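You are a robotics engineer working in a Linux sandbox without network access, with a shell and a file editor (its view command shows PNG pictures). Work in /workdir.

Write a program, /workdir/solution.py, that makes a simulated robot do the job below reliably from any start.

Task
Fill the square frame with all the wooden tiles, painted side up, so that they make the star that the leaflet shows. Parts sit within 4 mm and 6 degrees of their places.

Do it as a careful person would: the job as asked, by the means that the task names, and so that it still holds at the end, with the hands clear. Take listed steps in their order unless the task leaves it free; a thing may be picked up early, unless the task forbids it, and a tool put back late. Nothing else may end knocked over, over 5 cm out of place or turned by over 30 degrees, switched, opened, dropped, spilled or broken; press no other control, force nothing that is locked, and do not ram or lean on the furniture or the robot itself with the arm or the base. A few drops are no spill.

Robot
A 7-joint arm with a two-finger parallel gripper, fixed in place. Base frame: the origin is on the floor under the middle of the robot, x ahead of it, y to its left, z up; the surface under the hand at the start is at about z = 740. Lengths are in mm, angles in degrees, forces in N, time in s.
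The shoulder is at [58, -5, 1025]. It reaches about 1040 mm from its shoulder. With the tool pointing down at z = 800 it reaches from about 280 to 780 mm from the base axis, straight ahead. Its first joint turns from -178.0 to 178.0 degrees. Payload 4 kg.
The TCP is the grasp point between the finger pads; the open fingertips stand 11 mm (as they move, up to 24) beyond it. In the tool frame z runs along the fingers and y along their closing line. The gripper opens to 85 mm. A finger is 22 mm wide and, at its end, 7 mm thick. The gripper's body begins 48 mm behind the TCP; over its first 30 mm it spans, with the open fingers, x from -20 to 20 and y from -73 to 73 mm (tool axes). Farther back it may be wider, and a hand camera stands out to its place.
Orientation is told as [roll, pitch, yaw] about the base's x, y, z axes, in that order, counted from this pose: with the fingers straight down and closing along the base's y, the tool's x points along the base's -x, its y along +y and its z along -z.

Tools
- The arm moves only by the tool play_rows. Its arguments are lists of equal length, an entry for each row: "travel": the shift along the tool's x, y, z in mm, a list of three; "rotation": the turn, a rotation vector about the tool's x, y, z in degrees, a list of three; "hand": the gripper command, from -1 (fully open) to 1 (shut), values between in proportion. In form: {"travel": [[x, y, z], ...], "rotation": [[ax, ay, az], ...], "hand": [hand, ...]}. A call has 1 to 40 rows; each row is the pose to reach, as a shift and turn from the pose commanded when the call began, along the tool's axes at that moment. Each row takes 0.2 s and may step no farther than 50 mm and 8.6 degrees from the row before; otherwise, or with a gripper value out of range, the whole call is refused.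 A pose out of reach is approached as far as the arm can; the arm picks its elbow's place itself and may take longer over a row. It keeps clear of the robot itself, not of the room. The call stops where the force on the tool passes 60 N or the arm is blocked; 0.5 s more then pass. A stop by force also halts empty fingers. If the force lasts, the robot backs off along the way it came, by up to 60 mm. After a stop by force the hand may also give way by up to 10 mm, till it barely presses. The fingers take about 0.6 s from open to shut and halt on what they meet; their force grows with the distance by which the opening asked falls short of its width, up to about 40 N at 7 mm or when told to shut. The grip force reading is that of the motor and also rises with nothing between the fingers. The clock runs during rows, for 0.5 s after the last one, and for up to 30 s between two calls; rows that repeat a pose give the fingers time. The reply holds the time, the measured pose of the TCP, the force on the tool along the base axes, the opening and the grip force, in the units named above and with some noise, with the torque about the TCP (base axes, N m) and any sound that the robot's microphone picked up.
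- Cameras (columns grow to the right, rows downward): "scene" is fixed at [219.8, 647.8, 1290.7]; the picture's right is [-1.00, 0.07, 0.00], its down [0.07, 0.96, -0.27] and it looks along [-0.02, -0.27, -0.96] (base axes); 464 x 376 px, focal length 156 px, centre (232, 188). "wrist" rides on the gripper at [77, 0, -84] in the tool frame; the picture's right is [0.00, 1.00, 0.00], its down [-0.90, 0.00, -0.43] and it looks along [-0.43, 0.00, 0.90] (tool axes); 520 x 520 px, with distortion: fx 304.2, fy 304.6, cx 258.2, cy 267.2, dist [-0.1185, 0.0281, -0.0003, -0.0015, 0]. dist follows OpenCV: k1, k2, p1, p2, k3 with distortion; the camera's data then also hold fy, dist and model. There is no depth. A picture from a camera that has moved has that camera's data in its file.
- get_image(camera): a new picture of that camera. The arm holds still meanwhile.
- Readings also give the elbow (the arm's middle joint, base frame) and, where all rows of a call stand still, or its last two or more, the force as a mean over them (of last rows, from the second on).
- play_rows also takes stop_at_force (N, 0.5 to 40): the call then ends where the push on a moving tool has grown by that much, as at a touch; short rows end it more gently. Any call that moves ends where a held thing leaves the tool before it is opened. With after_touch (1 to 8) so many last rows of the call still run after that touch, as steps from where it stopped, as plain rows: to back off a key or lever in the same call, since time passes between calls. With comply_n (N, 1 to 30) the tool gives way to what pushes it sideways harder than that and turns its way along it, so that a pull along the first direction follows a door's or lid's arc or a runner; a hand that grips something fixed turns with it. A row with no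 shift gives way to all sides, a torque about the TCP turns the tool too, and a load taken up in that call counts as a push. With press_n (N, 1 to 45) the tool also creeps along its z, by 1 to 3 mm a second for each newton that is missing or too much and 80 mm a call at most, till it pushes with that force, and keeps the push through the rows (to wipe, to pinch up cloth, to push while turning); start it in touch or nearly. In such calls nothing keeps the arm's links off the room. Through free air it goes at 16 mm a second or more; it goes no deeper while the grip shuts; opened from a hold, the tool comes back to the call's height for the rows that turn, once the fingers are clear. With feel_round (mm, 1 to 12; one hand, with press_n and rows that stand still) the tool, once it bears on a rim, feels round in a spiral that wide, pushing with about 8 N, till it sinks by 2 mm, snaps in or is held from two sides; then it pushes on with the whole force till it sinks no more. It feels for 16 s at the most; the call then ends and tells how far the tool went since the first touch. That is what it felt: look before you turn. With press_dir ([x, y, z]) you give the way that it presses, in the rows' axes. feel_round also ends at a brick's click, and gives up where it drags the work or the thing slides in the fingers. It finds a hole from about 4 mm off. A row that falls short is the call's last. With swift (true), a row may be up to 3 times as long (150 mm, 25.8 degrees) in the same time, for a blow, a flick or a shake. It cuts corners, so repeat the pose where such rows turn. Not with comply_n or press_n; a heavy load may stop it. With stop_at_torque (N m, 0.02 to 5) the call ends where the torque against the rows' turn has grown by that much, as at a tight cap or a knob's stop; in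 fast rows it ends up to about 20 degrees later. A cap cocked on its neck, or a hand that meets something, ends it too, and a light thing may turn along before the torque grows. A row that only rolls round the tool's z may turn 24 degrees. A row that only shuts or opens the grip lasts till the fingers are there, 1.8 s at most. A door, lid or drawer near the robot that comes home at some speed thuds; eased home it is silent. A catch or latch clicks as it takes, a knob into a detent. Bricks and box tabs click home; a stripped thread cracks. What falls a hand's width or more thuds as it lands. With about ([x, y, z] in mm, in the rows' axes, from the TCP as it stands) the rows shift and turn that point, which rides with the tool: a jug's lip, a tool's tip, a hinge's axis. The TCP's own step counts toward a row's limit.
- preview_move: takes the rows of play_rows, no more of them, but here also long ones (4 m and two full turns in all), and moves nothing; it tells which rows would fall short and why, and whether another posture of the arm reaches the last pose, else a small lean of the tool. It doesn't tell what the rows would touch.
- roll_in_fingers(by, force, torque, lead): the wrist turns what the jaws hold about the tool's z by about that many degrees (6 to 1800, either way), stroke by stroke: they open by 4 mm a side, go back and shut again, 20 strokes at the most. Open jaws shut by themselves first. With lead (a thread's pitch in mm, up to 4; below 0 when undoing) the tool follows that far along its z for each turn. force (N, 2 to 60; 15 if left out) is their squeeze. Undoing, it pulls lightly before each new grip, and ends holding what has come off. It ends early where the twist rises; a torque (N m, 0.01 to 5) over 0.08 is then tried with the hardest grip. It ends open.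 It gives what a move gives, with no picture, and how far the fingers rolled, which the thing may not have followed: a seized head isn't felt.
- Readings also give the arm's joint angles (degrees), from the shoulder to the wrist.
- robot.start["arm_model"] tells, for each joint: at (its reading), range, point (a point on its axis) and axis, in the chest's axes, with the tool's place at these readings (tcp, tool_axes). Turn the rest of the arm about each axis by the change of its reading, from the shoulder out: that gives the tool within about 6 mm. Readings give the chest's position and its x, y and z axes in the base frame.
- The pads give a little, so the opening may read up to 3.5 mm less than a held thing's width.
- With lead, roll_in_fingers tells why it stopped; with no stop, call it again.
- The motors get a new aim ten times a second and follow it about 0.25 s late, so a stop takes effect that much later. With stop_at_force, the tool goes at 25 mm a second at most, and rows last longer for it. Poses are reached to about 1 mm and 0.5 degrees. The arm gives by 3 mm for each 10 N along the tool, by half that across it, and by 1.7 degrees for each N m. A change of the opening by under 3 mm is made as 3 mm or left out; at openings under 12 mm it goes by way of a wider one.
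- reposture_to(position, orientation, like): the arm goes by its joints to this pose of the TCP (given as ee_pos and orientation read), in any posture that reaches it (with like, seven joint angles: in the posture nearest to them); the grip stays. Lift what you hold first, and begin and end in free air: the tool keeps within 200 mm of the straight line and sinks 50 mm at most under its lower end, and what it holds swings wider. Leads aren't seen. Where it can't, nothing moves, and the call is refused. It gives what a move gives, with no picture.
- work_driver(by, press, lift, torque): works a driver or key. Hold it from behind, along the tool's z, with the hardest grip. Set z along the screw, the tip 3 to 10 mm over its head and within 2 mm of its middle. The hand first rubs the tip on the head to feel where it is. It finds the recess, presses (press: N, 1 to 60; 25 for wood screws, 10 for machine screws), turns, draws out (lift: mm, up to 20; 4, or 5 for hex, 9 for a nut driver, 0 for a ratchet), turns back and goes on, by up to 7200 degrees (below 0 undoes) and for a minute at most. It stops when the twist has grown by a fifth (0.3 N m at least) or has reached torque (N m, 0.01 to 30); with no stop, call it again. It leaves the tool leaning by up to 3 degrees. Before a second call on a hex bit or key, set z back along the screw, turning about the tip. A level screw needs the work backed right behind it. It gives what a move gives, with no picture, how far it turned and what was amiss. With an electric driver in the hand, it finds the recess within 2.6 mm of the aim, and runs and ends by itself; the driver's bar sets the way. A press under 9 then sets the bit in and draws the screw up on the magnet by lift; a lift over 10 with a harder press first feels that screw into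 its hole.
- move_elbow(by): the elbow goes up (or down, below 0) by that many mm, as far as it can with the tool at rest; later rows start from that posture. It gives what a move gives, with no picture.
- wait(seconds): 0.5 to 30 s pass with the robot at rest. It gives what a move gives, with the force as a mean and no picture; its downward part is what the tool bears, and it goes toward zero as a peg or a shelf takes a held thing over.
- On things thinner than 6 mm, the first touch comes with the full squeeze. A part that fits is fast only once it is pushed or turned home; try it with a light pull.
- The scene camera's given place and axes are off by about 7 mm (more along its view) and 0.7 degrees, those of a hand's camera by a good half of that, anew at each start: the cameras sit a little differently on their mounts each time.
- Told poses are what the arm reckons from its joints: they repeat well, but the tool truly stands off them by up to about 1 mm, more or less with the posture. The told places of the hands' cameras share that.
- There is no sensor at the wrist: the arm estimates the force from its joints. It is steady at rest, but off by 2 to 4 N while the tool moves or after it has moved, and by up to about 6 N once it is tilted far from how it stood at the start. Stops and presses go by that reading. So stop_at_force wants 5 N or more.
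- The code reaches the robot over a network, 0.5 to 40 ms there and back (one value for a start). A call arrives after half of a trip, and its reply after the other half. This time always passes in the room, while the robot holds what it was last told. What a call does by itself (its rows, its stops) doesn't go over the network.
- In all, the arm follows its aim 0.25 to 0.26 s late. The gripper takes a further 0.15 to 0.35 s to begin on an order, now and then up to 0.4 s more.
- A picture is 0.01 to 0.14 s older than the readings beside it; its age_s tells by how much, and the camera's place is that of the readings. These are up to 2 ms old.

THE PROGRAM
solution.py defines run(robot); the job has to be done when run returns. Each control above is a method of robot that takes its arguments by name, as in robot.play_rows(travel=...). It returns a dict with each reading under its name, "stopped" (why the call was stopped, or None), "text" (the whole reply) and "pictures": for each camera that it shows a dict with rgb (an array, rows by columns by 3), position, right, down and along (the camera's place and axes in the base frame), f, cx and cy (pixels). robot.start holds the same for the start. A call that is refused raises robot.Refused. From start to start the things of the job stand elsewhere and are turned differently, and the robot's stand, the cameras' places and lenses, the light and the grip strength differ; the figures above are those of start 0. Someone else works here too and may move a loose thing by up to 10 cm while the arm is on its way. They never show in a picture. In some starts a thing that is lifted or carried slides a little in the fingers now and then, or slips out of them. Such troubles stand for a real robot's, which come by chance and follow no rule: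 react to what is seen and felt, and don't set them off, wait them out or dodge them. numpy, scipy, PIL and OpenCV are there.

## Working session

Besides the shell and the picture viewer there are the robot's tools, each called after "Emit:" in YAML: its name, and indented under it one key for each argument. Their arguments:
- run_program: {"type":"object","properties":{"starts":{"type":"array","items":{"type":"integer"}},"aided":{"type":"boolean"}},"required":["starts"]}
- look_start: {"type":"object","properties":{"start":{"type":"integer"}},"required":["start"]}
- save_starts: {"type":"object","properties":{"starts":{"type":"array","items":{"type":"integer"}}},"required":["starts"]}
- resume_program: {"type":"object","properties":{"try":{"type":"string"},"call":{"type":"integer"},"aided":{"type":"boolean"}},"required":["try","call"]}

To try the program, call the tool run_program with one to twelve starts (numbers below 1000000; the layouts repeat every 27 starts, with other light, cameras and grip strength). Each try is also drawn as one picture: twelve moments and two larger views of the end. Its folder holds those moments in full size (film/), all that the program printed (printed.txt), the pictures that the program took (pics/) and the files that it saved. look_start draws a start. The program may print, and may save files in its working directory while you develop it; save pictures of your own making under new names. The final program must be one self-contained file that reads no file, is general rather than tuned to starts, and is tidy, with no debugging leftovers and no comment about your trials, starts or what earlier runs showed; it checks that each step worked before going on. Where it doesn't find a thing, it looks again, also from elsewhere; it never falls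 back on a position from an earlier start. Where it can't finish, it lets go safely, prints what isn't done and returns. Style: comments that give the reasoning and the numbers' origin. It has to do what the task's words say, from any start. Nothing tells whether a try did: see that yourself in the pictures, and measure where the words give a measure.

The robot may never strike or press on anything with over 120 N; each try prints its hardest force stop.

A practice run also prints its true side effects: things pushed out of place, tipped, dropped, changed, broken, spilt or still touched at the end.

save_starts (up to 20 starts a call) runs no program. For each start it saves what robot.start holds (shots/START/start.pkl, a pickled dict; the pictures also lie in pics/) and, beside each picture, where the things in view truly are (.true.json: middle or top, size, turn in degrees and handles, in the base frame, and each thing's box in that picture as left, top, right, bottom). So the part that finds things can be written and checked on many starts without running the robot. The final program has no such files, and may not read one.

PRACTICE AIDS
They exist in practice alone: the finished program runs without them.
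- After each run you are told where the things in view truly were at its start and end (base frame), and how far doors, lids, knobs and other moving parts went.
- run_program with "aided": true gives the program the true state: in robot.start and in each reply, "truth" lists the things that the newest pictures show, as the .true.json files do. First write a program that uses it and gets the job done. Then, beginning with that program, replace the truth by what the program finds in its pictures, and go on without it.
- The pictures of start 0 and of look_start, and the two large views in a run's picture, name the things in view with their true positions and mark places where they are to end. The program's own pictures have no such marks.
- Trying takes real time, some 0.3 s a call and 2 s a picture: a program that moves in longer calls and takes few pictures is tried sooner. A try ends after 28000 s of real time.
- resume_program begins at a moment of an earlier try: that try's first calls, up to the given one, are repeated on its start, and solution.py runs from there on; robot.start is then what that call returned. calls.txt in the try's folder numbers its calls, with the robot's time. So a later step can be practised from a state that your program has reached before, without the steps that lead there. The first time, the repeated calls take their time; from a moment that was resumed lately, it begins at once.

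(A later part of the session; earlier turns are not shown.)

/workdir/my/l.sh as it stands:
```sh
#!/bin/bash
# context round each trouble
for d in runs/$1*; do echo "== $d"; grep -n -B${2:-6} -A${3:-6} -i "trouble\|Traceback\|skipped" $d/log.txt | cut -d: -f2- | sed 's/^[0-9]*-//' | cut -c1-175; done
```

Emit:
run_program:
  starts: [316,424,428,466,474,460,499,420,494]

```text
start 316: the program ran to its end; ended at 703 s after 367 calls; force stops 0; side effects: none; picture: runs/030_start316/film.png
truly, at the start (base frame, mm): square tile frame middle [437.0, 469.0, 748.0], turned -50.0 degrees; square tile middle [33.0, 634.0, 764.0], turned -106.0 degrees; square tile middle [346.0, 606.0, 764.0], turned -52.0 degrees; square tile middle [609.0, 88.0, 764.0], turned -119.0 degrees; square tile middle [579.0, 356.0, 764.0], turned -41.0 degrees; triangle tile middle [197.0, 453.0, 748.0], turned 48.0 degrees; triangle tile middle [185.0, 634.0, 764.0], turned 46.0 degrees; triangle tile middle [589.0, 235.0, 764.0], turned 44.0 degrees; triangle tile middle [737.0, 231.0, 764.0], turned 103.0 degrees; diamond tile middle [140.0, 584.0, 766.0], turned -47.0 degrees; diamond tile middle [170.0, 754.0, 766.0], turned -42.0 degrees; diamond tile middle [401.0, 256.0, 758.0], turned -87.0 degrees; diamond tile middle [658.0, 174.0, 766.0], turned -48.0 degrees; diamond tile middle [121.0, 700.0, 769.0], turned -46.0 degrees; diamond tile middle [258.0, 577.0, 769.0], turned -46.0 degrees; diamond tile middle [541.0, 187.0, 769.0], turned -41.0 degrees
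truly, at the end (base frame, mm): square tile frame middle [437.0, 469.0, 748.0], turned -50.0 degrees; square tile middle [518.0, 462.0, 755.0], turned -141.0 degrees; square tile middle [445.0, 549.0, 755.0], turned -50.0 degrees; square tile middle [357.0, 476.0, 755.0], turned -140.0 degrees; square tile middle [430.0, 388.0, 755.0], turned -50.0 degrees; triangle tile middle [388.0, 428.0, 755.0], turned -140.0 degrees; triangle tile middle [477.0, 420.0, 755.0], turned -50.0 degrees; triangle tile middle [486.0, 510.0, 755.0], turned 40.0 degrees; triangle tile middle [397.0, 519.0, 755.0], turned 130.0 degrees; diamond tile middle [395.0, 456.0, 758.0], turned -6.0 degrees; diamond tile middle [449.0, 427.0, 758.0], turned -94.0 degrees; diamond tile middle [425.0, 511.0, 758.0], turned -95.0 degrees; diamond tile middle [479.0, 483.0, 758.0], turned -5.0 degrees; diamond tile middle [417.0, 430.0, 761.0], turned 41.0 degrees; diamond tile middle [398.0, 490.0, 761.0], turned -50.0 degrees; diamond tile middle [458.0, 509.0, 761.0], turned 40.0 degrees
The star is complete.
t 703.0 cpu 69 troubles 1 [167 318] the tile has slipped out

start 424: the program ran to its end; ended at 759 s after 394 calls; force stops 0; side effects: none; picture: runs/030_start424/film.png
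truly, at the start (base frame, mm): square tile frame middle [437.0, 469.0, 748.0], turned -50.0 degrees; square tile middle [33.0, 634.0, 764.0], turned -106.0 degrees; square tile middle [346.0, 606.0, 764.0], turned -52.0 degrees; square tile middle [609.0, 88.0, 764.0], turned -119.0 degrees; square tile middle [579.0, 356.0, 764.0], turned -41.0 degrees; triangle tile middle [197.0, 453.0, 748.0], turned 48.0 degrees; triangle tile middle [185.0, 634.0, 764.0], turned 47.0 degrees; triangle tile middle [589.0, 235.0, 764.0], turned 44.0 degrees; triangle tile middle [737.0, 231.0, 764.0], turned 103.0 degrees; diamond tile middle [140.0, 584.0, 766.0], turned -47.0 degrees; diamond tile middle [170.0, 754.0, 766.0], turned -42.0 degrees; diamond tile middle [401.0, 256.0, 758.0], turned -87.0 degrees; diamond tile middle [658.0, 174.0, 766.0], turned -48.0 degrees; diamond tile middle [121.0, 700.0, 769.0], turned -46.0 degrees; diamond tile middle [258.0, 577.0, 769.0], turned -46.0 degrees; diamond tile middle [541.0, 187.0, 769.0], turned -41.0 degrees
truly, at the end (base frame, mm): square tile frame middle [437.0, 469.0, 748.0], turned -50.0 degrees; square tile middle [518.0, 462.0, 755.0], turned -140.0 degrees; square tile middle [430.0, 389.0, 755.0], turned -50.0 degrees; square tile middle [444.0, 549.0, 755.0], turned -140.0 degrees; square tile middle [357.0, 476.0, 755.0], turned -50.0 degrees; triangle tile middle [388.0, 428.0, 755.0], turned -140.0 degrees; triangle tile middle [478.0, 420.0, 755.0], turned -50.0 degrees; triangle tile middle [487.0, 510.0, 755.0], turned 40.0 degrees; triangle tile middle [396.0, 518.0, 755.0], turned 130.0 degrees; diamond tile middle [479.0, 482.0, 758.0], turned -4.0 degrees; diamond tile middle [450.0, 427.0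, 758.0], turned -95.0 degrees; diamond tile middle [424.0, 511.0, 758.0], turned -95.0 degrees; diamond tile middle [395.0, 456.0, 758.0], turned -5.0 degrees; diamond tile middle [458.0, 507.0, 761.0], turned 40.0 degrees; diamond tile middle [398.0, 490.0, 761.0], turned -50.0 degrees; diamond tile middle [416.0, 431.0, 761.0], turned 39.0 degrees
The star is complete.
t 758.7 cpu 72 troubles 2 [42 106] the green square is not where it was|[132 266] something new lies in the frame

start 428: the program ran to its end; ended at 833 s after 438 calls; force stops 0; side effects: none; picture: runs/030_start428/film.png
truly, at the start (base frame, mm): square tile frame middle [428.0, 465.0, 748.0], turned -128.0 degrees; square tile middle [6.0, 655.0, 758.0], turned -101.0 degrees; square tile middle [249.0, 517.0, 764.0], turned -145.0 degrees; square tile middle [612.0, 64.0, 764.0], turned -168.0 degrees; square tile middle [596.0, 311.0, 764.0], turned 65.0 degrees; triangle tile middle [189.0, 541.0, 764.0], turned -36.0 degrees; triangle tile middle [285.0, 756.0, 748.0], turned 112.0 degrees; triangle tile middle [574.0, 212.0, 764.0], turned 46.0 degrees; triangle tile middle [750.0, 234.0, 752.0], turned -6.0 degrees; diamond tile middle [117.0, 560.0, 764.0], turned -160.0 degrees; diamond tile middle [182.0, 779.0, 766.0], turned -140.0 degrees; diamond tile middle [367.0, 265.0, 756.0], turned 45.0 degrees; diamond tile middle [645.0, 153.0, 766.0], turned -46.0 degrees; diamond tile middle [101.0, 703.0, 769.0], turned 44.0 degrees; diamond tile middle [266.0, 587.0, 769.0], turned -46.0 degrees; diamond tile middle [528.0, 163.0, 769.0], turned -39.0 degrees
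truly, at the end (base frame, mm): square tile frame middle [428.0, 465.0, 748.0], turned -128.0 degrees; square tile middle [347.0, 455.0, 755.0], turned -128.0 degrees; square tile middle [437.0, 385.0, 755.0], turned -128.0 degrees; square tile middle [507.0, 475.0, 755.0], turned -128.0 degrees; square tile middle [417.0, 545.0, 755.0], turned 52.0 degrees; triangle tile middle [478.0, 425.0, 755.0], turned -38.0 degrees; triangle tile middle [377.0, 504.0, 755.0], turned 142.0 degrees; triangle tile middle [467.0, 516.0, 755.0], turned 52.0 degrees; triangle tile middle [387.0, 415.0, 755.0], turned -128.0 degrees; diamond tile middle [466.0, 487.0, 758.0], turned -173.0 degrees; diamond tile middle [389.0, 444.0, 758.0], turned -173.0 degrees; diamond tile middle [406.0, 503.0, 758.0], turned -83.0 degrees; diamond tile middle [449.0, 427.0, 758.0], turned -82.0 degrees; diamond tile middle [417.0, 423.0, 761.0], turned 52.0 degrees; diamond tile middle [386.0, 477.0, 761.0], turned -37.0 degrees; diamond tile middle [439.0, 507.0, 761.0], turned -128.0 degrees
The star is complete.
t 833.2 cpu 71 troubles 1 [220 425] the held white triangle was not made out

start 466: the program ran to its end; ended at 644 s after 340 calls; force stops 0; side effects: none; picture: runs/030_start466/film.png
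truly, at the start (base frame, mm): square tile frame middle [456.0, 434.0, 748.0], turned -51.0 degrees; square tile middle [111.0, 616.0, 764.0], turned -45.0 degrees; square tile middle [380.0, 593.0, 764.0], turned -167.0 degrees; square tile middle [638.0, 81.0, 764.0], turned -52.0 degrees; square tile middle [669.0, 302.0, 764.0], turned -29.0 degrees; triangle tile middle [240.0, 475.0, 764.0], turned 64.0 degrees; triangle tile middle [307.0, 686.0, 764.0], turned -68.0 degrees; triangle tile middle [630.0, 195.0, 764.0], turned 39.0 degrees; triangle tile middle [801.0, 171.0, 764.0], turned -68.0 degrees; diamond tile middle [179.0, 554.0, 766.0], turned -48.0 degrees; diamond tile middle [235.0, 768.0, 762.0], turned -17.0 degrees; diamond tile middle [479.0, 201.0, 765.0], turned 6.0 degrees; diamond tile middle [718.0, 100.0, 766.0], turned 120.0 degrees; diamond tile middle [161.0, 670.0, 769.0], turned -47.0 degrees; diamond tile middle [296.0, 545.0, 769.0], turned -47.0 degrees; diamond tile middle [578.0, 151.0, 769.0], turned -45.0 degrees
truly, at the end (base frame, mm): square tile frame middle [456.0, 434.0, 748.0], turned -51.0 degrees; square tile middle [376.0, 441.0, 755.0], turned -50.0 degrees; square tile middle [463.0, 514.0, 755.0], turned -141.0 degrees; square tile middle [536.0, 426.0, 755.0], turned -51.0 degrees; square tile middle [448.0, 353.0, 755.0], turned -50.0 degrees; triangle tile middle [505.0, 474.0, 755.0], turned 40.0 degrees; triangle tile middle [496.0, 384.0, 755.0], turned -50.0 degrees; triangle tile middle [414.0, 483.0, 755.0], turned 129.0 degrees; triangle tile middle [406.0, 393.0, 755.0], turned -141.0 degrees; diamond tile middle [414.0, 420.0, 758.0], turned -6.0 degrees; diamond tile middle [469.0, 391.0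, 758.0], turned -96.0 degrees; diamond tile middle [498.0, 446.0, 758.0], turned -5.0 degrees; diamond tile middle [443.0, 475.0, 758.0], turned 84.0 degrees; diamond tile middle [436.0, 395.0, 761.0], turned 40.0 degrees; diamond tile middle [417.0, 454.0, 761.0], turned -50.0 degrees; diamond tile middle [477.0, 471.0, 761.0], turned 40.0 degrees
The star is complete.
t 643.6 cpu 62 troubles 2 [87 176] the tile has slipped out|[172 326] the yellow diamond is not where it was

start 474: the program ran to its end; ended at 812 s after 410 calls; force stops 0; side effects: none; picture: runs/030_start474/film.png
truly, at the start (base frame, mm): square tile frame middle [352.0, 465.0, 748.0], turned -45.0 degrees; square tile middle [-12.0, 627.0, 764.0], turned -98.0 degrees; square tile middle [235.0, 653.0, 764.0], turned -102.0 degrees; square tile middle [535.0, 122.0, 764.0], turned -48.0 degrees; square tile middle [523.0, 365.0, 764.0], turned 150.0 degrees; triangle tile middle [139.0, 430.0, 756.0], turned -103.0 degrees; triangle tile middle [122.0, 631.0, 764.0], turned 43.0 degrees; triangle tile middle [502.0, 268.0, 764.0], turned 95.0 degrees; triangle tile middle [635.0, 222.0, 764.0], turned 43.0 degrees; diamond tile middle [74.0, 583.0, 766.0], turned -51.0 degrees; diamond tile middle [405.0, 252.0, 766.0], turned -49.0 degrees; diamond tile middle [587.0, 174.0, 766.0], turned -48.0 degrees; diamond tile middle [61.0, 700.0, 769.0], turned -49.0 degrees; diamond tile middle [191.0, 570.0, 769.0], turned -49.0 degrees; diamond tile middle [411.0, 135.0, 756.0], turned -57.0 degrees; diamond tile middle [417.0, 340.0, 769.0], turned 99.0 degrees
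truly, at the end (base frame, mm): square tile frame middle [352.0, 465.0, 748.0], turned -45.0 degrees; square tile middle [352.0, 546.0, 755.0], turned -135.0 degrees; square tile middle [271.0, 465.0, 755.0], turned -135.0 degrees; square tile middle [352.0, 385.0, 755.0], turned -45.0 degrees; square tile middle [432.0, 465.0, 755.0], turned 135.0 degrees; triangle tile middle [307.0, 420.0, 755.0], turned -135.0 degrees; triangle tile middle [397.0, 510.0, 755.0], turned 45.0 degrees; triangle tile middle [307.0, 510.0, 755.0], turned 135.0 degrees; triangle tile middle [397.0, 420.0, 755.0], turned -45.0 degrees; diamond tile middle [335.0, 506.0, 758.0], turned -90.0 degrees; diamond tile middle [312.0, 448.0, 758.0], turned 0.0 degrees; diamond tile middle [369.0, 424.0, 758.0], turned -90.0 degrees; diamond tile middle [392.0, 481.0, 758.0], turned 0.0 degrees; diamond tile middle [369.0, 506.0, 761.0], turned -135.0 degrees; diamond tile middle [393.0, 448.0, 761.0], turned -45.0 degrees; diamond tile middle [335.0, 424.0, 761.0], turned -135.0 degrees
The star is complete.
t 812.2 cpu 80 troubles 2 [305 586] the tile has slipped out|[363 708] the arm did not get there: out of reach

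start 460: the program ran to its end; ended at 711 s after 366 calls; force stops 0; side effects: none; picture: runs/030_start460/film.png
truly, at the start (base frame, mm): square tile frame middle [459.0, 497.0, 748.0], turned -44.0 degrees; square tile middle [367.0, 630.0, 764.0], turned 162.0 degrees; square tile middle [632.0, 155.0, 764.0], turned 32.0 degrees; square tile middle [608.0, 380.0, 764.0], turned -40.0 degrees; triangle tile middle [229.0, 519.0, 764.0], turned 57.0 degrees; triangle tile middle [619.0, 259.0, 764.0], turned 45.0 degrees; triangle tile middle [792.0, 207.0, 752.0], turned 39.0 degrees; diamond tile middle [160.0, 581.0, 766.0], turned -44.0 degrees; diamond tile middle [179.0, 753.0, 766.0], turned -39.0 degrees; diamond tile middle [462.0, 282.0, 766.0], turned -105.0 degrees; diamond tile middle [690.0, 199.0, 766.0], turned -47.0 degrees; diamond tile middle [134.0, 696.0, 769.0], turned -43.0 degrees; diamond tile middle [278.0, 581.0, 769.0], turned -43.0 degrees; diamond tile middle [573.0, 211.0, 769.0], turned -40.0 degrees; diamond tile middle [557.0, 327.0, 769.0], turned -45.0 degrees; mosaic board middle [623.0, 263.0, 748.0], turned -44.0 degrees
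truly, at the end (base frame, mm): square tile frame middle [459.0, 497.0, 748.0], turned -44.0 degrees; square tile middle [539.0, 498.0, 755.0], turned -44.0 degrees; square tile middle [460.0, 416.0, 755.0], turned 135.0 degrees; square tile middle [458.0, 578.0, 755.0], turned 46.0 degrees; square tile middle [378.0, 497.0, 755.0], turned -44.0 degrees; triangle tile middle [504.0, 543.0, 755.0], turned 46.0 degrees; triangle tile middle [413.0, 452.0, 755.0], turned -134.0 degrees; triangle tile middle [504.0, 453.0, 755.0], turned -44.0 degrees; triangle tile middle [413.0, 542.0, 755.0], turned 136.0 degrees; diamond tile middle [498.0, 514.0, 758.0], turned 1.0 degrees; diamond tile middle [418.0, 480.0, 758.0], turned 1.0 degrees; diamond tile middle [442.0, 538.0, 758.0], turned -89.0 degrees; diamond tile middle [476.0, 456.0, 758.0], turned -90.0 degrees; diamond tile middle [443.0, 456.0, 761.0], turned 46.0 degrees; diamond tile middle [499.0, 481.0, 761.0], turned -44.0 degrees; diamond tile middle [475.0, 538.0, 761.0], turned 46.0 degrees
The star is complete.
t 710.8 cpu 80 troubles 1 [322 622] the red diamond is not where it was

start 499: the program ran to its end; ended at 708 s after 355 calls; force stops 0; side effects: none; picture: runs/030_start499/film.png
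truly, at the start (base frame, mm): square tile frame middle [301.0, 496.0, 748.0], turned -45.0 degrees; square tile middle [-72.0, 727.0, 759.0], turned -87.0 degrees; square tile middle [231.0, 648.0, 764.0], turned 90.0 degrees; square tile middle [477.0, 151.0, 764.0], turned -56.0 degrees; square tile middle [478.0, 425.0, 764.0], turned 87.0 degrees; triangle tile middle [72.0, 551.0, 764.0], turned 174.0 degrees; triangle tile middle [477.0, 265.0, 764.0], turned 36.0 degrees; triangle tile middle [639.0, 219.0, 764.0], turned -20.0 degrees; diamond tile middle [11.0, 608.0, 766.0], turned -114.0 degrees; diamond tile middle [346.0, 296.0, 766.0], turned -146.0 degrees; diamond tile middle [556.0, 203.0, 766.0], turned 111.0 degrees; diamond tile middle [30.0, 734.0, 769.0], turned -53.0 degrees; diamond tile middle [151.0, 596.0, 769.0], turned -53.0 degrees; diamond tile middle [422.0, 225.0, 769.0], turned -49.0 degrees; diamond tile middle [426.0, 343.0, 769.0], turned -54.0 degrees; mosaic board middle [481.0, 269.0, 748.0], turned -53.0 degrees
truly, at the end (base frame, mm): square tile frame middle [301.0, 496.0, 748.0], turned -45.0 degrees; square tile middle [221.0, 496.0, 755.0], turned -45.0 degrees; square tile middle [301.0, 577.0, 755.0], turned 45.0 degrees; square tile middle [301.0, 416.0, 755.0], turned -45.0 degrees; square tile middle [382.0, 497.0, 755.0], turned 45.0 degrees; triangle tile middle [256.0, 542.0, 755.0], turned 135.0 degrees; triangle tile middle [346.0, 451.0, 755.0], turned -45.0 degrees; triangle tile middle [346.0, 542.0, 755.0], turned 45.0 degrees; triangle tile middle [257.0, 451.0, 755.0], turned -135.0 degrees; diamond tile middle [285.0, 537.0, 758.0], turned -90.0 degrees; diamond tile middle [261.0, 480.0,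 758.0], turned 1.0 degrees; diamond tile middle [342.0, 514.0, 758.0], turned -180.0 degrees; diamond tile middle [319.0, 456.0, 758.0], turned 90.0 degrees; diamond tile middle [318.0, 538.0, 761.0], turned -134.0 degrees; diamond tile middle [261.0, 513.0, 761.0], turned -45.0 degrees; diamond tile middle [285.0, 457.0, 761.0], turned -135.0 degrees
The star is complete.
t 707.8 cpu 93 troubles 1 [223 450] the fingers did not close on the yellow diamond as they should

start 420: the program ran to its end; ended at 787 s after 402 calls; force stops 0; side effects: none; picture: runs/030_start420/film.png
truly, at the start (base frame, mm): square tile frame middle [352.0, 465.0, 748.0], turned -45.0 degrees; square tile middle [-12.0, 627.0, 764.0], turned -98.0 degrees; square tile middle [235.0, 653.0, 764.0], turned -102.0 degrees; square tile middle [535.0, 122.0, 764.0], turned -48.0 degrees; square tile middle [523.0, 365.0, 764.0], turned 150.0 degrees; triangle tile middle [139.0, 430.0, 756.0], turned -103.0 degrees; triangle tile middle [122.0, 631.0, 764.0], turned 43.0 degrees; triangle tile middle [502.0, 268.0, 764.0], turned 95.0 degrees; triangle tile middle [635.0, 222.0, 764.0], turned 43.0 degrees; diamond tile middle [74.0, 583.0, 766.0], turned -51.0 degrees; diamond tile middle [133.0, 820.0, 756.0], turned -48.0 degrees; diamond tile middle [405.0, 252.0, 766.0], turned -49.0 degrees; diamond tile middle [587.0, 174.0, 766.0], turned -48.0 degrees; diamond tile middle [61.0, 700.0, 769.0], turned -49.0 degrees; diamond tile middle [191.0, 570.0, 769.0], turned -49.0 degrees; diamond tile middle [411.0, 135.0, 756.0], turned -57.0 degrees
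truly, at the end (base frame, mm): square tile frame middle [352.0, 465.0, 748.0], turned -45.0 degrees; square tile middle [272.0, 465.0, 755.0], turned -135.0 degrees; square tile middle [352.0, 546.0, 755.0], turned -135.0 degrees; square tile middle [433.0, 465.0, 755.0], turned -45.0 degrees; square tile middle [352.0, 384.0, 755.0], turned 135.0 degrees; triangle tile middle [307.0, 420.0, 755.0], turned -135.0 degrees; triangle tile middle [397.0, 510.0, 755.0], turned 45.0 degrees; triangle tile middle [307.0, 510.0, 755.0], turned 135.0 degrees; triangle tile middle [397.0, 420.0, 755.0], turned -45.0 degrees; diamond tile middle [336.0, 506.0, 758.0], turned -90.0 degrees; diamond tile middle [312.0, 448.0, 758.0], turned 0.0 degrees; diamond tile middle [369.0, 424.0, 758.0], turned -90.0 degrees; diamond tile middle [393.0, 482.0, 758.0], turned 0.0 degrees; diamond tile middle [369.0, 505.0, 761.0], turned -135.0 degrees; diamond tile middle [393.0, 448.0, 761.0], turned -45.0 degrees; diamond tile middle [335.0, 424.0, 761.0], turned -135.0 degrees
The star is complete.
t 787.3 cpu 72 troubles 2 [34 85] the green square is not where it was|[355 685] the arm did not get there: out of reach

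start 494: the program ran to its end; ended at 728 s after 382 calls; force stops 0; side effects: none; picture: runs/030_start494/film.png
truly, at the start (base frame, mm): square tile frame middle [434.0, 373.0, 748.0], turned -44.0 degrees; square tile middle [21.0, 602.0, 761.0], turned 76.0 degrees; square tile middle [376.0, 528.0, 757.0], turned -116.0 degrees; square tile middle [621.0, 9.0, 764.0], turned -80.0 degrees; square tile middle [572.0, 287.0, 764.0], turned 31.0 degrees; triangle tile middle [196.0, 437.0, 764.0], turned 50.0 degrees; triangle tile middle [259.0, 596.0, 764.0], turned 136.0 degrees; triangle tile middle [604.0, 146.0, 764.0], turned 45.0 degrees; triangle tile middle [745.0, 121.0, 764.0], turned 45.0 degrees; diamond tile middle [134.0, 507.0, 766.0], turned -51.0 degrees; diamond tile middle [159.0, 724.0, 766.0], turned 86.0 degrees; diamond tile middle [453.0, 155.0, 766.0], turned 73.0 degrees; diamond tile middle [691.0, 57.0, 766.0], turned -60.0 degrees; diamond tile middle [103.0, 635.0, 769.0], turned -55.0 degrees; diamond tile middle [251.0, 493.0, 769.0], turned -49.0 degrees; diamond tile middle [557.0, 97.0, 769.0], turned -40.0 degrees
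truly, at the end (base frame, mm): square tile frame middle [434.0, 373.0, 748.0], turned -44.0 degrees; square tile middle [436.0, 292.0, 755.0], turned 46.0 degrees; square tile middle [432.0, 454.0, 755.0], turned -134.0 degrees; square tile middle [515.0, 374.0, 755.0], turned -44.0 degrees; square tile middle [354.0, 371.0, 755.0], turned 46.0 degrees; triangle tile middle [390.0, 326.0, 755.0], turned -134.0 degrees; triangle tile middle [388.0, 417.0, 755.0], turned 136.0 degrees; triangle tile middle [479.0, 419.0, 755.0], turned 46.0 degrees; triangle tile middle [480.0, 328.0, 755.0], turned -44.0 degrees; diamond tile middle [417.0, 413.0, 758.0], turned -89.0 degrees; diamond tile middle [474.0, 390.0, 758.0], turned 3.0 degrees; diamond tile middle [451.0, 332.0, 758.0], turned 91.0 degrees; diamond tile middle [394.0, 355.0, 758.0], turned 1.0 degrees; diamond tile middle [419.0, 332.0, 761.0], turned -134.0 degrees; diamond tile middle [394.0, 388.0, 761.0], turned -44.0 degrees; diamond tile middle [451.0, 414.0, 761.0], turned 48.0 degrees
The star is complete.
t 727.7 cpu 68 troubles 3 [134 268] the fingers did not close on the white triangle as they should|[195 378] the tile has slipped out|[322 609] the tile has slipped out
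```

```bash
cd /workdir && grep -c unwind runs/030*/log.txt; grep unwind runs/030*/log.txt; ./my/l.sh 030_start474 8 10; ./my/l.sh 030_start420 8 10
```

```text
runs/030_start316/log.txt:1
runs/030_start420/log.txt:2
runs/030_start424/log.txt:1
runs/030_start428/log.txt:1
runs/030_start460/log.txt:0
runs/030_start466/log.txt:1
runs/030_start474/log.txt:1
runs/030_start494/log.txt:0
runs/030_start499/log.txt:0
runs/030_start316/log.txt:[1 0] unwind [128.1 -43.   79.   92.   42.3  96.  132.3]
runs/030_start420/log.txt:[254 481] unwind [ 55.6  42.9  36.9  85.3 152.3 -60.9 -31.2]
runs/030_start420/log.txt:[365 705] unwind [ 109.3   56.9   -7.    89.2 -108.9  -68.5 -143.1]
runs/030_start424/log.txt:[1 0] unwind [129.4 -41.8  87.7  97.1  42.   86.1 134. ]
runs/030_start428/log.txt:[1 0] unwind [127.9 -44.8  80.5  96.2  44.1  92.2 131.2]
runs/030_start466/log.txt:[1 0] unwind [130.3 -44.3  84.7  88.1  44.3  95.  137.2]
runs/030_start474/log.txt:[373 729] unwind [ 108.6   56.9   -4.8   91.3 -106.6  -67.2 -145.3]
== runs/030_start474
[298 574]   follow green 0.88 1.00 [ 0.17  0.37  0.    0.   -0.   -0.14]
[298 574]   follow white 0.93 0.76 [ 0.04 -0.   -0.    0.   -0.    0.03]
[298 574]   follow white 0.76 0.83 [-0.07  0.07 -0.   -0.    0.    0.18]
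[298 574]   follow yello 0.88 0.99 [-0.07 -0.53  0.    0.    0.    0.3 ]
[298 574]   follow yello 0.91 0.96 [-0.14  0.15 -0.   -0.   -0.   -0.29]
[298 574] take red diamond [ 60.8 700.4 769.5] tilt 0 cost 0.0 [-0.  0. -1.] 49.526911934581186
[300 578]   follow red d 0.96 0.97 [ 0.14  0.18  0.   -0.   -0.    0.05]
[303 584] width 32.7 32.526911934581186 45.3
[305 586] TROUBLE: the tile has slipped out
[313 602] tile? red diamond [ 76. 714. 762.] 3 share 0.96 area 1936 [ 71.9 708.9 769.5] 0
[313 602] take red diamond [ 71.9 708.9 769.5] tilt 0 cost 0.6 [-0.07  0.08 -0.99] 49.526911934581186
[315 608]   follow red d 0.96 0.98 [ 0.11 -0.24  0.   -0.    0.    0.16]
[318 614] width 32.7 32.526911934581186 44.4
[322 620] held 0.94 0.94 [-1.15 -0.38  0.01  0.   -0.    0.12] [-1.2  -0.34  0.06  0.01 -0.38  0.03]
[322 620] frame share 0.87 0.73 [-0.15  0.09  0.13  0.    0.   -0.01]
[324 629] lay red diamond least 0.1 lift 2.4 err [ 0.24  0.26 -0.25  0.22  0.08 -0.04] True high 2.2 [-0.1, -0.3, 2.8]
[328 634] frame share 0.86 0.77 [-0.32 -0.18  0.04 -0.    0.   -0.02]
[328 634]   follow red d 0.91 0.99 [ 0.15  0.85  0.   -0.    0.   -0.25]
[328 634]   follow green 0.86 0.98 [-0.76  0.73  0.   -0.    0.   -0.35]
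-
[342 660] set down [213. 609. 809.] fall 41 cost 3.7 [-0.44  0.75  0.49]
[354 685] tile? red diamond [164. 644. 762.] 3 share 0.76 area 964 [163.  645.9 771.5] 177
 cost 6.4, of it release 5.3, fall 50 32.526911934581186 [-0.06  0.94 -0.33] [ 0.85 -0.    0.53]
[354 685] take red diamond [163.  645.9 771.5] tilt 177 cost 1.1 [-0.06  0.94 -0.33] 49.526911934581186
[356 693]   follow red d 0.92 0.49 [ 0.22 -0.3  -0.06 -0.41 -0.1   0.54]
[359 699] width 33.3 32.526911934581186 44.7
[362 702] held 0.93 0.93 [ 0.2  -0.49  0.03 -0.   -0.    0.71] [-0.86  0.01  2.29 -0.   -0.84 -0.11]
[362 702] set down [156. 594. 803.] fall 50 cost 5.3 [ 0.85 -0.    0.53]
[363 708] TROUBLE: the arm did not get there: out of reach
[365 709] held 0.75 0.92 [-0.46  0.73  0.01 -0.   -0.    0.71] [-0.98  0.81  1.22 -0.02 -1.46  0.08]
[365 709] set down [151. 584. 803.] fall 49 cost 5.1 [ 0.85 -0.    0.53]
[373 729] unwind [ 108.6   56.9   -4.8   91.3 -106.6  -67.2 -145.3]
[382 759] tile? red diamond [149. 582. 762.] 3 share 0.92 area 1942 [148.1 587.5 769.5] 0
[388 770] take red diamond [147.9 587.4 769.5] tilt 0 cost 0.0 [-0. -0. -1.] 49.526911934581186
[390 772]   follow red d 0.94 0.99 [0.04 0.01 0.   0.   0.   0.02]
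[393 778] width 32.7 32.526911934581186 44.7
[397 783] held 0.94 0.92 [ 0.62 -0.27  0.01  0.   -0.   -0.17] [ 0.49 -0.24  0.21  0.01 -0.97 -0.35]
[397 783] frame share 0.95 0.94 [ 0.17 -0.08 -0.15  0.    0.   -0.1 ]
[399 793] lay red diamond least -0.5 lift 0.8 err [0.13 0.05 0.49 0.14 0.   0.15] True high 1.3 [-0.5, -0.5, 1.6]
== runs/030_start420
[31 56] tile? green square [527. 365. 762.] 4 share 0.96 area 1760 [524.3 363.8 764. ] 0
[31 56] tile? white triangle [641. 225. 762.] 5 share 0.99 area 1095 [639.2 224.5 764. ] 0
[31 56] tile? white triangle [138. 439. 762.] 4 share 0.79 area 826 [140.3 429.9 751.4] 91
[31 56] tile? white triangle [501. 274. 762.] 5 share 0.98 area 1078 [502.4 272.9 764. ] 0
[31 56] tile? white triangle [127. 636. 762.] 5 share 0.98 area 1057 [127.4 634.5 764. ] 0
[31 56] tile? white triangle [179. 430. 762.] 4 share 0.00 area -384 [144.5 424.2 742.7] 24
[31 56] take green square [524.3 363.8 764. ] tilt 0 cost 0.0 [ 0.  0. -1.] 63.0
[34 85]   follow green 0.18 -1.00 [-1.03  1.6  -0.   -0.   -0.    2.97]
[34 85] TROUBLE: the green square is not where it was
[40 95] tile? green square [497. 327. 762.] 3 share 0.98 area 1882 [496.4 328.6 764. ] 0
[40 95] take green square [496.4 328.6 764. ] tilt 0 cost 0.0 [-0. -0. -1.] 63.0
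[43 103]   follow green 0.95 0.85 [-0.41 -0.12  0.   -0.   -0.    0.26]
[46 110] width 46.4 46.0 44.9
[50 114] held 0.93 0.93 [-0.4   0.07 -0.02  0.   -0.    0.12] [ 0.19 -0.1  -1.1  -0.   -0.43 -0.05]
[50 114] frame share 0.91 0.91 [ 0.03 -0.43  0.01 -0.    0.   -0.05]
[52 119] lay green square least 1.6 lift 0.4 err [ 0.14  0.05 -0.2  -0.14 -0.14  0.04] True high 0.2 [0.1, 1.9, 2.0]
[56 124] frame share 0.90 0.96 [-0.04  0.44  0.11  0.   -0.    0.08]
[56 124]   follow green 0.75 0.89 [ 0.14 -0.12  0.   -0.   -0.   -0.03]
[56 124] take green square [237.3 652.  764. ] tilt 0 cost 0.0 [ 0.  0. -1.] 63.0
-
[334 638] set down [199. 607. 807.] fall 40 cost 3.6 [-0.45  0.77  0.45]
[346 663] tile? red diamond [174. 643. 762.] 3 share 0.77 area 1355 [170.1 643.3 771.3] 177
 cost 6.1, of it release 5.4, fall 53 32.526911934581186 [ 0.4   0.85 -0.34] [ 0.82 -0.    0.57]
[346 663] take red diamond [170.1 643.3 771.3] tilt 177 cost 0.7 [ 0.4   0.85 -0.34] 49.526911934581186
[348 671]   follow red d 0.86 0.68 [ 0.04  0.15 -0.   -0.45 -0.1   0.05]
[351 677] width 33.2 32.526911934581186 45.2
[354 680] held 0.92 0.92 [-1.09 -0.11  0.02 -0.   -0.    0.46] [-1.69  0.25  1.45 -0.01 -0.9  -0.2 ]
[354 680] set down [124. 585. 800.] fall 53 cost 5.4 [ 0.82 -0.    0.57]
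[355 685] TROUBLE: the arm did not get there: out of reach
[357 686] held 0.83 0.92 [-0.18  0.31  0.01 -0.    0.    0.26] [-0.4   0.52  0.97  0.   -1.41 -0.25]
[357 686] set down [124. 585. 799.] fall 53 cost 5.5 [ 0.82 -0.    0.57]
[365 705] unwind [ 109.3   56.9   -7.    89.2 -108.9  -68.5 -143.1]
[374 734] tile? red diamond [124. 592. 762.] 3 share 0.94 area 2005 [128.2 588.3 769.5] 0
[380 744] take red diamond [128.2 588.1 769.5] tilt 0 cost 0.0 [ 0. -0. -1.] 49.526911934581186
[382 747]   follow red d 0.95 0.99 [ 0.06  0.17  0.   -0.    0.    0.25]
[385 753] width 32.8 32.526911934581186 45.2
[389 758] held 0.93 0.93 [-0.04  0.55  0.    0.   -0.    0.1 ] [-0.13  0.47  0.26 -0.   -0.47  0.14]
[389 758] frame share 0.94 0.93 [-0.11 -0.21 -0.14  0.   -0.    0.01]
[391 768] lay red diamond least 1.1 lift 0.8 err [-0.04 -0.29  0.23 -0.07  0.07 -0.23] True high 1.0 [-0.3, 0.0, -1.5]
```

```bash
cd /workdir && ./my/l.sh 030_start424 5 8; ./my/l.sh 030_start428 5 8; ./my/l.sh 030_start499 5 8;  ./my/l.sh 030_start494 5 6
```

```text
== runs/030_start424
[33 66] tile? white triangle [594. 239. 762.] 5 share 0.90 area 1064 [592.1 238.7 764. ] 0
[33 66] tile? white triangle [188. 639. 762.] 5 share 0.97 area 1010 [189.  638.2 764. ] 0
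[39 98] tile? green square [ 34. 634. 762.] 3 share 0.92 area 2014 [ 32.9 633.6 764. ] 0
[39 98] take green square [345.7 606.  764. ] tilt 0 cost 0.0 [ 0.  0. -1.] 63.0
[42 106]   follow green 0.21 -1.00 [ 2.22  1.06 -0.   -0.   -0.   -2.39]
[42 106] TROUBLE: the green square is not where it was
[48 118] tile? green square [278. 630. 762.] 3 share 0.98 area 1670 [278.  628.8 764. ] 0
[48 118] take green square [578.7 355.4 764. ] tilt 0 cost 0.0 [ 0. -0. -1.] 63.0
[50 124]   follow green 0.95 0.85 [ 0.13 -0.07  0.   -0.    0.   -0.12]
[53 130] width 46.3 46.0 27.2
[57 136] held 0.79 0.79 [-0.03  0.06 -0.03 -0.   -0.    0.21] [ 0.49 -0.   -0.83 -0.01  1.01  0.25]
[57 136] frame share 0.92 0.92 [ 0.01 -0.3   0.11 -0.    0.    0.03]
[59 140] lay green square least 1.7 lift 0.4 err [-0.14 -0.19  0.03  0.08  0.06 -0.1 ] True high 0.4 [0.8, 0.3, -2.1]
[63 145] frame share 0.97 0.97 [-0.11  0.11 -0.05  0.   -0.   -0.05]
-
[123 250] take white triangle [189.  638.2 764. ] tilt 0 cost 0.0 [ 0.  0. -1.] 49.526911934581186
[125 253]   follow white 0.94 0.93 [-0.06  0.01  0.   -0.   -0.   -0.06]
[128 259] width 32.4 32.526911934581186 27.2
[132 266] held 0.87 0.87 [-0.83 -0.47 -0.02  0.   -0.    0.17] [-0.29 -0.32 -0.93 -0.01 -0.32 -0.11]
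[132 266] frame share 0.96 0.90 [ 0.34  0.04  0.25 -0.    0.   -0.01]
[132 266] TROUBLE: something new lies in the frame
[134 268] held 0.90 0.90 [ 0.1   0.07 -0.    0.   -0.   -0.06] [ 0.14  0.09 -0.07  0.   -0.28 -0.07]
[134 268] set down [307. 377. 773.] fall 0 cost 0.0 [-0. -0.  1.]
[146 291] tile? white triangle [464. 318. 762.] 2 share 0.00 area -380 [434.1 337.6 748. ] 0
[152 302] frame share 0.91 0.86 [-0.07  0.25  0.11  0.    0.   -0.04]
[152 302] tile? white triangle [457. 317. 762.] 2 share 0.00 area -187 [494.2 327.7 755.3] 1
[152 302] take white triangle [734.8 235.7 764. ] tilt 0 cost 0.6 [ 0.1   0.02 -0.99] 49.526911934581186
[154 307]   follow white 0.93 0.97 [-0.06  0.13  0.   -0.    0.    0.03]
[157 313] width 32.4 32.526911934581186 26.4
== runs/030_start428
[199 384] set down [695.  41. 773.] fall 42 cost 3.9 [-0.2   0.75  0.64]
[211 408] take white triangle [710.9  46.1 748.2] tilt 15 cost 0.6 [ 0.02 -0.26 -0.97] 49.526911934581186
[213 412]   follow white 0.60 1.00 [-1.01  0.29  0.    0.04 -0.01  1.57]
[216 418] width 33.9 32.526911934581186 40.7
[220 425] held 0.45 0.56 [ 0.99  0.67 -0.01  0.    0.    0.35] [ 5.07 -0.1  -5.81 -0.07  6.57 -0.25]
[220 425] TROUBLE: the held white triangle was not made out
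[222 427] held 0.51 0.61 [ 1.13  0.28 -0.    0.    0.    0.47] [  9.58   0.03 -11.79  -0.07 -25.55  -0.4 ]
[222 427] set down [557. 343. 789.] fall 0 cost 0.0 [ 0. -0.  1.]
[242 465] frame share 0.85 0.80 [ 0.31  0.09  0.32  0.    0.   -0.04]
[242 465] take white triangle [556.1 341.1 764. ] tilt 0 cost 0.0 [-0.  0. -1.] 49.526911934581186
[244 468]   follow white 0.95 0.88 [ 0.17 -0.19  0.    0.    0.   -0.29]
[247 474] width 32.3 32.526911934581186 41.3
[251 479] held 0.93 0.93 [ 0.18 -0.23 -0.01 -0.   -0.    0.09] [ 0.13 -0.12 -0.   -0.   -0.89 -0.  ]
[251 479] frame share 0.89 0.94 [-0.51  0.13 -0.05 -0.    0.   -0.  ]
== runs/030_start499
[217 438]   follow white 0.84 0.84 [-0.    0.36  0.   -0.   -0.   -0.4 ]
[217 438]   follow yello 0.91 0.92 [-0.36 -0.    0.   -0.   -0.    0.01]
[217 438] take yellow diamond [555.6 203.8 766.5] tilt 0 cost 0.0 [-0. -0. -1.] 49.526911934581186
[219 442]   follow yello 0.95 0.97 [ 0.09 -0.03  0.   -0.   -0.    0.15]
[222 448] width 0.0 32.526911934581186 27.6
[223 450] TROUBLE: the fingers did not close on the yellow diamond as they should
[231 464] tile? yellow diamond [509. 277. 762.] 3 share 0.97 area 1535 [507.5 273.7 766.5] 0
[231 464] take yellow diamond [507.5 273.7 766.5] tilt 0 cost 0.0 [ 0.  0. -1.] 49.526911934581186
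[234 471]   follow yello 0.95 0.96 [-0.08  0.12  0.   -0.   -0.    0.18]
[237 478] width 32.6 32.526911934581186 33.2
[241 483] held 0.93 0.93 [ 0.33 -0.12 -0.01  0.   -0.    0.18] [ 0.25 -0.13  0.15  0.   -0.66  0.1 ]
[241 483] frame share 0.89 0.93 [-0.12  0.04 -0.04  0.    0.   -0.02]
[243 491] lay yellow diamond least 1.6 lift 2.0 err [ 0.04 -0.15  0.12  0.1   0.    0.03] True high 2.1 [0.6, 0.2, -1.2]
[247 495] frame share 0.91 0.96 [ 0.02 -0.09  0.13  0.   -0.    0.03]
== runs/030_start494
[128 257] frame share 0.91 0.96 [-0.36 -0.06  0.01  0.    0.   -0.04]
[128 257]   follow green 0.79 0.87 [ 0.68  0.54  0.   -0.   -0.    0.22]
[128 257] take white triangle [200.  441.6 764. ] tilt 0 cost 0.0 [-0.  0. -1.] 49.526911934581186
[130 260]   follow white 0.95 0.92 [ 0.2  -0.27  0.   -0.   -0.    0.09]
[133 266] width 0.0 32.526911934581186 23.5
[134 268] TROUBLE: the fingers did not close on the white triangle as they should
[142 282] tile? white triangle [222. 480. 762.] 3 share 0.92 area 805 [224.9 479.2 764. ] 0
[142 282] take white triangle [608.4 149.3 764. ] tilt 0 cost 0.0 [-0.  0. -1.] 49.526911934581186
[145 289]   follow white 0.94 0.93 [ 0.2   0.07  0.   -0.   -0.   -0.07]
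[148 296] width 32.9 32.526911934581186 28.8
[152 301] held 0.86 0.86 [ 1.39  0.46 -0.    0.   -0.   -0.04] [ 1.37  0.46  0.03  0.   -0.31 -0.02]
[152 301] frame share 0.91 0.93 [-0.09  0.18  0.18 -0.    0.    0.05]
-
[188 365]   follow green 0.87 0.78 [-0.08 -0.12  0.   -0.    0.    0.6 ]
 cost 2.2, of it release -0.0, fall 0 46.0 [ 0.  0. -1.] [-0.  0.  1.]
[188 365] take white triangle [224.9 479.2 764. ] tilt 0 cost 2.2 [ 0.  0. -1.] 63.0
[190 369]   follow white 0.77 0.90 [ 0.1  -0.11  0.    0.    0.   -0.07]
[193 376] width 45.9 46.0 28.7
[195 378] TROUBLE: the tile has slipped out
[203 392] tile? white triangle [223. 483. 762.] 3 share 0.90 area 1007 [221.1 480.3 764. ] 0
 cost 2.2, of it release 0.0, fall 0 46.0 [ 0.  0. -1.] [0. 0. 1.]
[203 392] take white triangle [221.1 480.3 764. ] tilt 0 cost 2.2 [ 0.  0. -1.] 63.0
[205 397]   follow white 0.95 0.79 [ 0.07 -0.06  0.    0.   -0.   -0.06]
[208 402] width 45.9 46.0 28.9
[211 405] held 0.87 0.83 [ 0.61  0.23  0.    0.   -0.    0.1 ] [ 0.91  0.08 -0.47 -0.01  0.    0.06]
-
[314 594]   follow yello 0.91 0.99 [ 0.14 -0.41  0.    0.    0.    0.86]
[314 594]   follow yello 0.90 1.00 [ 0.13  0.31  0.    0.    0.   -0.54]
[314 594] take red diamond [253.1 494.6 769.5] tilt 0 cost 0.0 [-0.  0. -1.] 49.526911934581186
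[317 600]   follow red d 0.94 0.98 [ 0.21  0.13  0.   -0.    0.   -0.09]
[320 606] width 32.9 32.526911934581186 28.7
[322 609] TROUBLE: the tile has slipped out
[330 624] tile? red diamond [266. 502. 762.] 3 share 0.88 area 1981 [261.7 498.6 769.5] 0
[330 624] take red diamond [261.7 498.6 769.5] tilt 0 cost 0.0 [-0.  0. -1.] 49.526911934581186
[332 630]   follow red d 0.95 0.98 [ 0.21 -0.06  0.   -0.   -0.    0.17]
[335 635] width 32.9 32.526911934581186 28.6
[339 640] held 0.77 0.76 [-0.45  0.47 -0.    0.   -0.    0.22] [-0.52  0.4   0.23  0.   -0.45  0.25]
[339 640] frame share 0.89 0.78 [-0.61  0.53 -0.17  0.    0.    0.  ]
```

```bash
cd /workdir && cat /tmp/r2.py; python3 /tmp/r2.py 2>&1 | tail -70; cat src/30_things.py | sed -n 1,75p
```

```text
exec(open('/workdir/my/data.py').read())
import os,re
# statistics of all set-downs that were meant to tip a tile
for d in sorted(glob.glob('/workdir/runs/02[234]*')+glob.glob('/workdir/runs/019*')):
    L=open(d+'/log.txt').read().split('\n')
    for i,l in enumerate(L):
        m=re.search(r'set down .* fall (\d+) cost ([\d.]+) \[(.*)\]',l)
        if m and int(m[1])>5:
            take=[x for x in L[:i] if '] take' in x][-1]; kind=take.split('take ')[1].split(' [')[0]; tilt=re.search(r'tilt (\d+)',take)[1]
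            nxt=[x for x in L[i:] if '] take '+kind in x or 'tile? '+kind in x][:1]
            res=nxt and (re.search(r'tilt (\d+)',nxt[0]) or re.search(r'(\d+)$',nxt[0]))[1]
            dn=np.array(m[3].split(),float)
            print(kind[:3],'finger' if abs(dn[1])>0.4 else 'pitch','from',round(int(tilt)/90)*90,'->',round(int(res)/90)*90 if res else None)
red finger from 90 -> 180
red pitch from 180 -> 0
whi finger from 90 -> 0
whi finger from 90 -> 0
yel finger from 90 -> 180
yel pitch from 180 -> 0
yel finger from 90 -> 0
whi pitch from 180 -> 0
red finger from 90 -> 90
red finger from 90 -> 180
red pitch from 180 -> 0
whi finger from 90 -> 0
yel finger from 90 -> 0
red pitch from 180 -> 90
red finger from 90 -> 180
red pitch from 180 -> 0
whi finger from 90 -> 0
yel finger from 90 -> 0
whi finger from 90 -> 0
yel finger from 90 -> 0
yel finger from 90 -> 0
yel finger from 90 -> 0
yel finger from 90 -> 0
yel finger from 90 -> 0
whi finger from 90 -> 0
yel finger from 90 -> 0
whi finger from 90 -> 0
yel finger from 90 -> 0
yel finger from 90 -> 0
red finger from 90 -> 90
red finger from 90 -> 180
red pitch from 180 -> 0
whi finger from 90 -> 0
whi finger from 90 -> 0
yel finger from 90 -> 0
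red finger from 90 -> 90
red finger from 90 -> 90
red finger from 90 -> 90
red finger from 90 -> 90
red finger from 90 -> 180
red pitch from 180 -> 0
whi pitch from 180 -> 0
yel finger from 90 -> 0
whi finger from 90 -> 0
yel finger from 90 -> 0
whi finger from 90 -> 0
yel finger from 90 -> 0
yel finger from 90 -> 0


# --------------------------------------------------------- things of the job
# Sizes are those of the kit. Where the things stand is found in the pictures.

TABLE = 740.0
SIDE = 46.0                               # every tile is built on this edge
LEG = SIDE / np.sqrt(2.0)                 # width of a diamond, height of a triangle
LONG, SHORT = SIDE * along(22.5)[:2]      # half diagonals of a diamond
BEVEL = 2.4                               # round a tile's underside; it leads the tile into its slot
FLOOR, RIM = 7.5, 8.0                     # frame: floor over the table, rim over the floor
INNER, OUTER = 80.5, 102.0                # frame: half widths
BOARD = box(280.0, 220.0, 16.0)           # the two boards that the tiles start on
LEAFLET = Prism([(-120.0, 0.0), (120.0, 0.0), (0.0, 266.0)], 420.0)   # a folded stand


class Kind:
    """A sort of tile. Its origin is its centre of mass and its z the painted side.
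    grips: (middle, closing direction, width, demerit); demerit 0 is fit for laying."""

    def __init__(self, name, outline, height, period, grips):
        self.name, self.shape, self.height, self.period = name, Prism(outline, height, BEVEL), height, period
        self.grips = [(np.array([x, y, 0.0]), along(angle), width, demerit) for x, y, angle, width, demerit in grips]
        self.grips.append((np.zeros(3), UP, height, 1.0))


DIAMOND = [(LONG, 0), (0, SHORT), (-LONG, 0), (0, -SHORT)]
DIAMOND_GRIPS = [(0, 0, 67.5, LEG, 0), (0, 0, -67.5, LEG, 0)]
SQUARE = Kind("green square", box(SIDE, SIDE, 1).outline, 16.0, 90, [(0, 0, 0, SIDE, 0), (0, 0, 90, SIDE, 0)])
# A triangle is best held between its long side and its apex. Along a short side,
# or from tip to tip, it holds by friction only, which does for fetching it.
TRIANGLE = Kind("white triangle", [(2 * LEG / 3, 0), (-LEG / 3, LEG), (-LEG / 3, -LEG)], 16.0, 360,
                [(LEG / 6, 0, 0, LEG, 0), (LEG / 6 - 2, LEG / 2 - 2, -45, SIDE, 2.0),
                 (LEG / 6 - 2, 2 - LEG / 2, 45, SIDE, 2.0), (2 - LEG / 3, 0, 90, 2 * LEG, 3.0)])
YELLOW = Kind("yellow diamond", DIAMOND, 21.0, 180, DIAMOND_GRIPS)
RED = Kind("red diamond", DIAMOND, 27.0, 180, DIAMOND_GRIPS)
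KINDS = (SQUARE, TRIANGLE, YELLOW, RED)   # in the order of the leaflet's steps


class Tile(Body):
    def __init__(self, kind, pose):
        super().__init__(kind.shape, pose)
        self.kind = kind
        self.examined = False   # from close by and from several sides, since it last moved
        self.mishaps = 0        # failed tries to take or lay it
        self.crowds = False     # it lies in its place, but leaves a neighbour too little room

    @property
    def tilt(self):
        return angle_between(self.pose.R[:, 2], UP)

    @property
    def flat(self):
        """Level, and painted side up."""
        return self.tilt < 2.0


class Frame:
    """The square frame; its origin is the middle of its floor."""

    PARTS = [block((-OUTER, OUTER), (-OUTER, OUTER), (-FLOOR, 0))] + [
        block(*[(s * INNER, s * OUTER), (-OUTER, OUTER)][::order], (0, RIM)) for s in (1, -1) for order in (1, -1)]

    def __init__(self, pose):
        self.pose = pose

    @property
    def bodies(self):
        return [Body(part.shape, self.pose @ part.pose) for part in self.PARTS]

    def segments(self, view):
        """The rim's upper edges; the lower ones lie in shadow. Being chamfered, they show
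        a little below its top, unless the outer chamfer is itself out of sight."""
        found, eye = [], self.pose.local(view.camera.p)
        for k in range(4):
```

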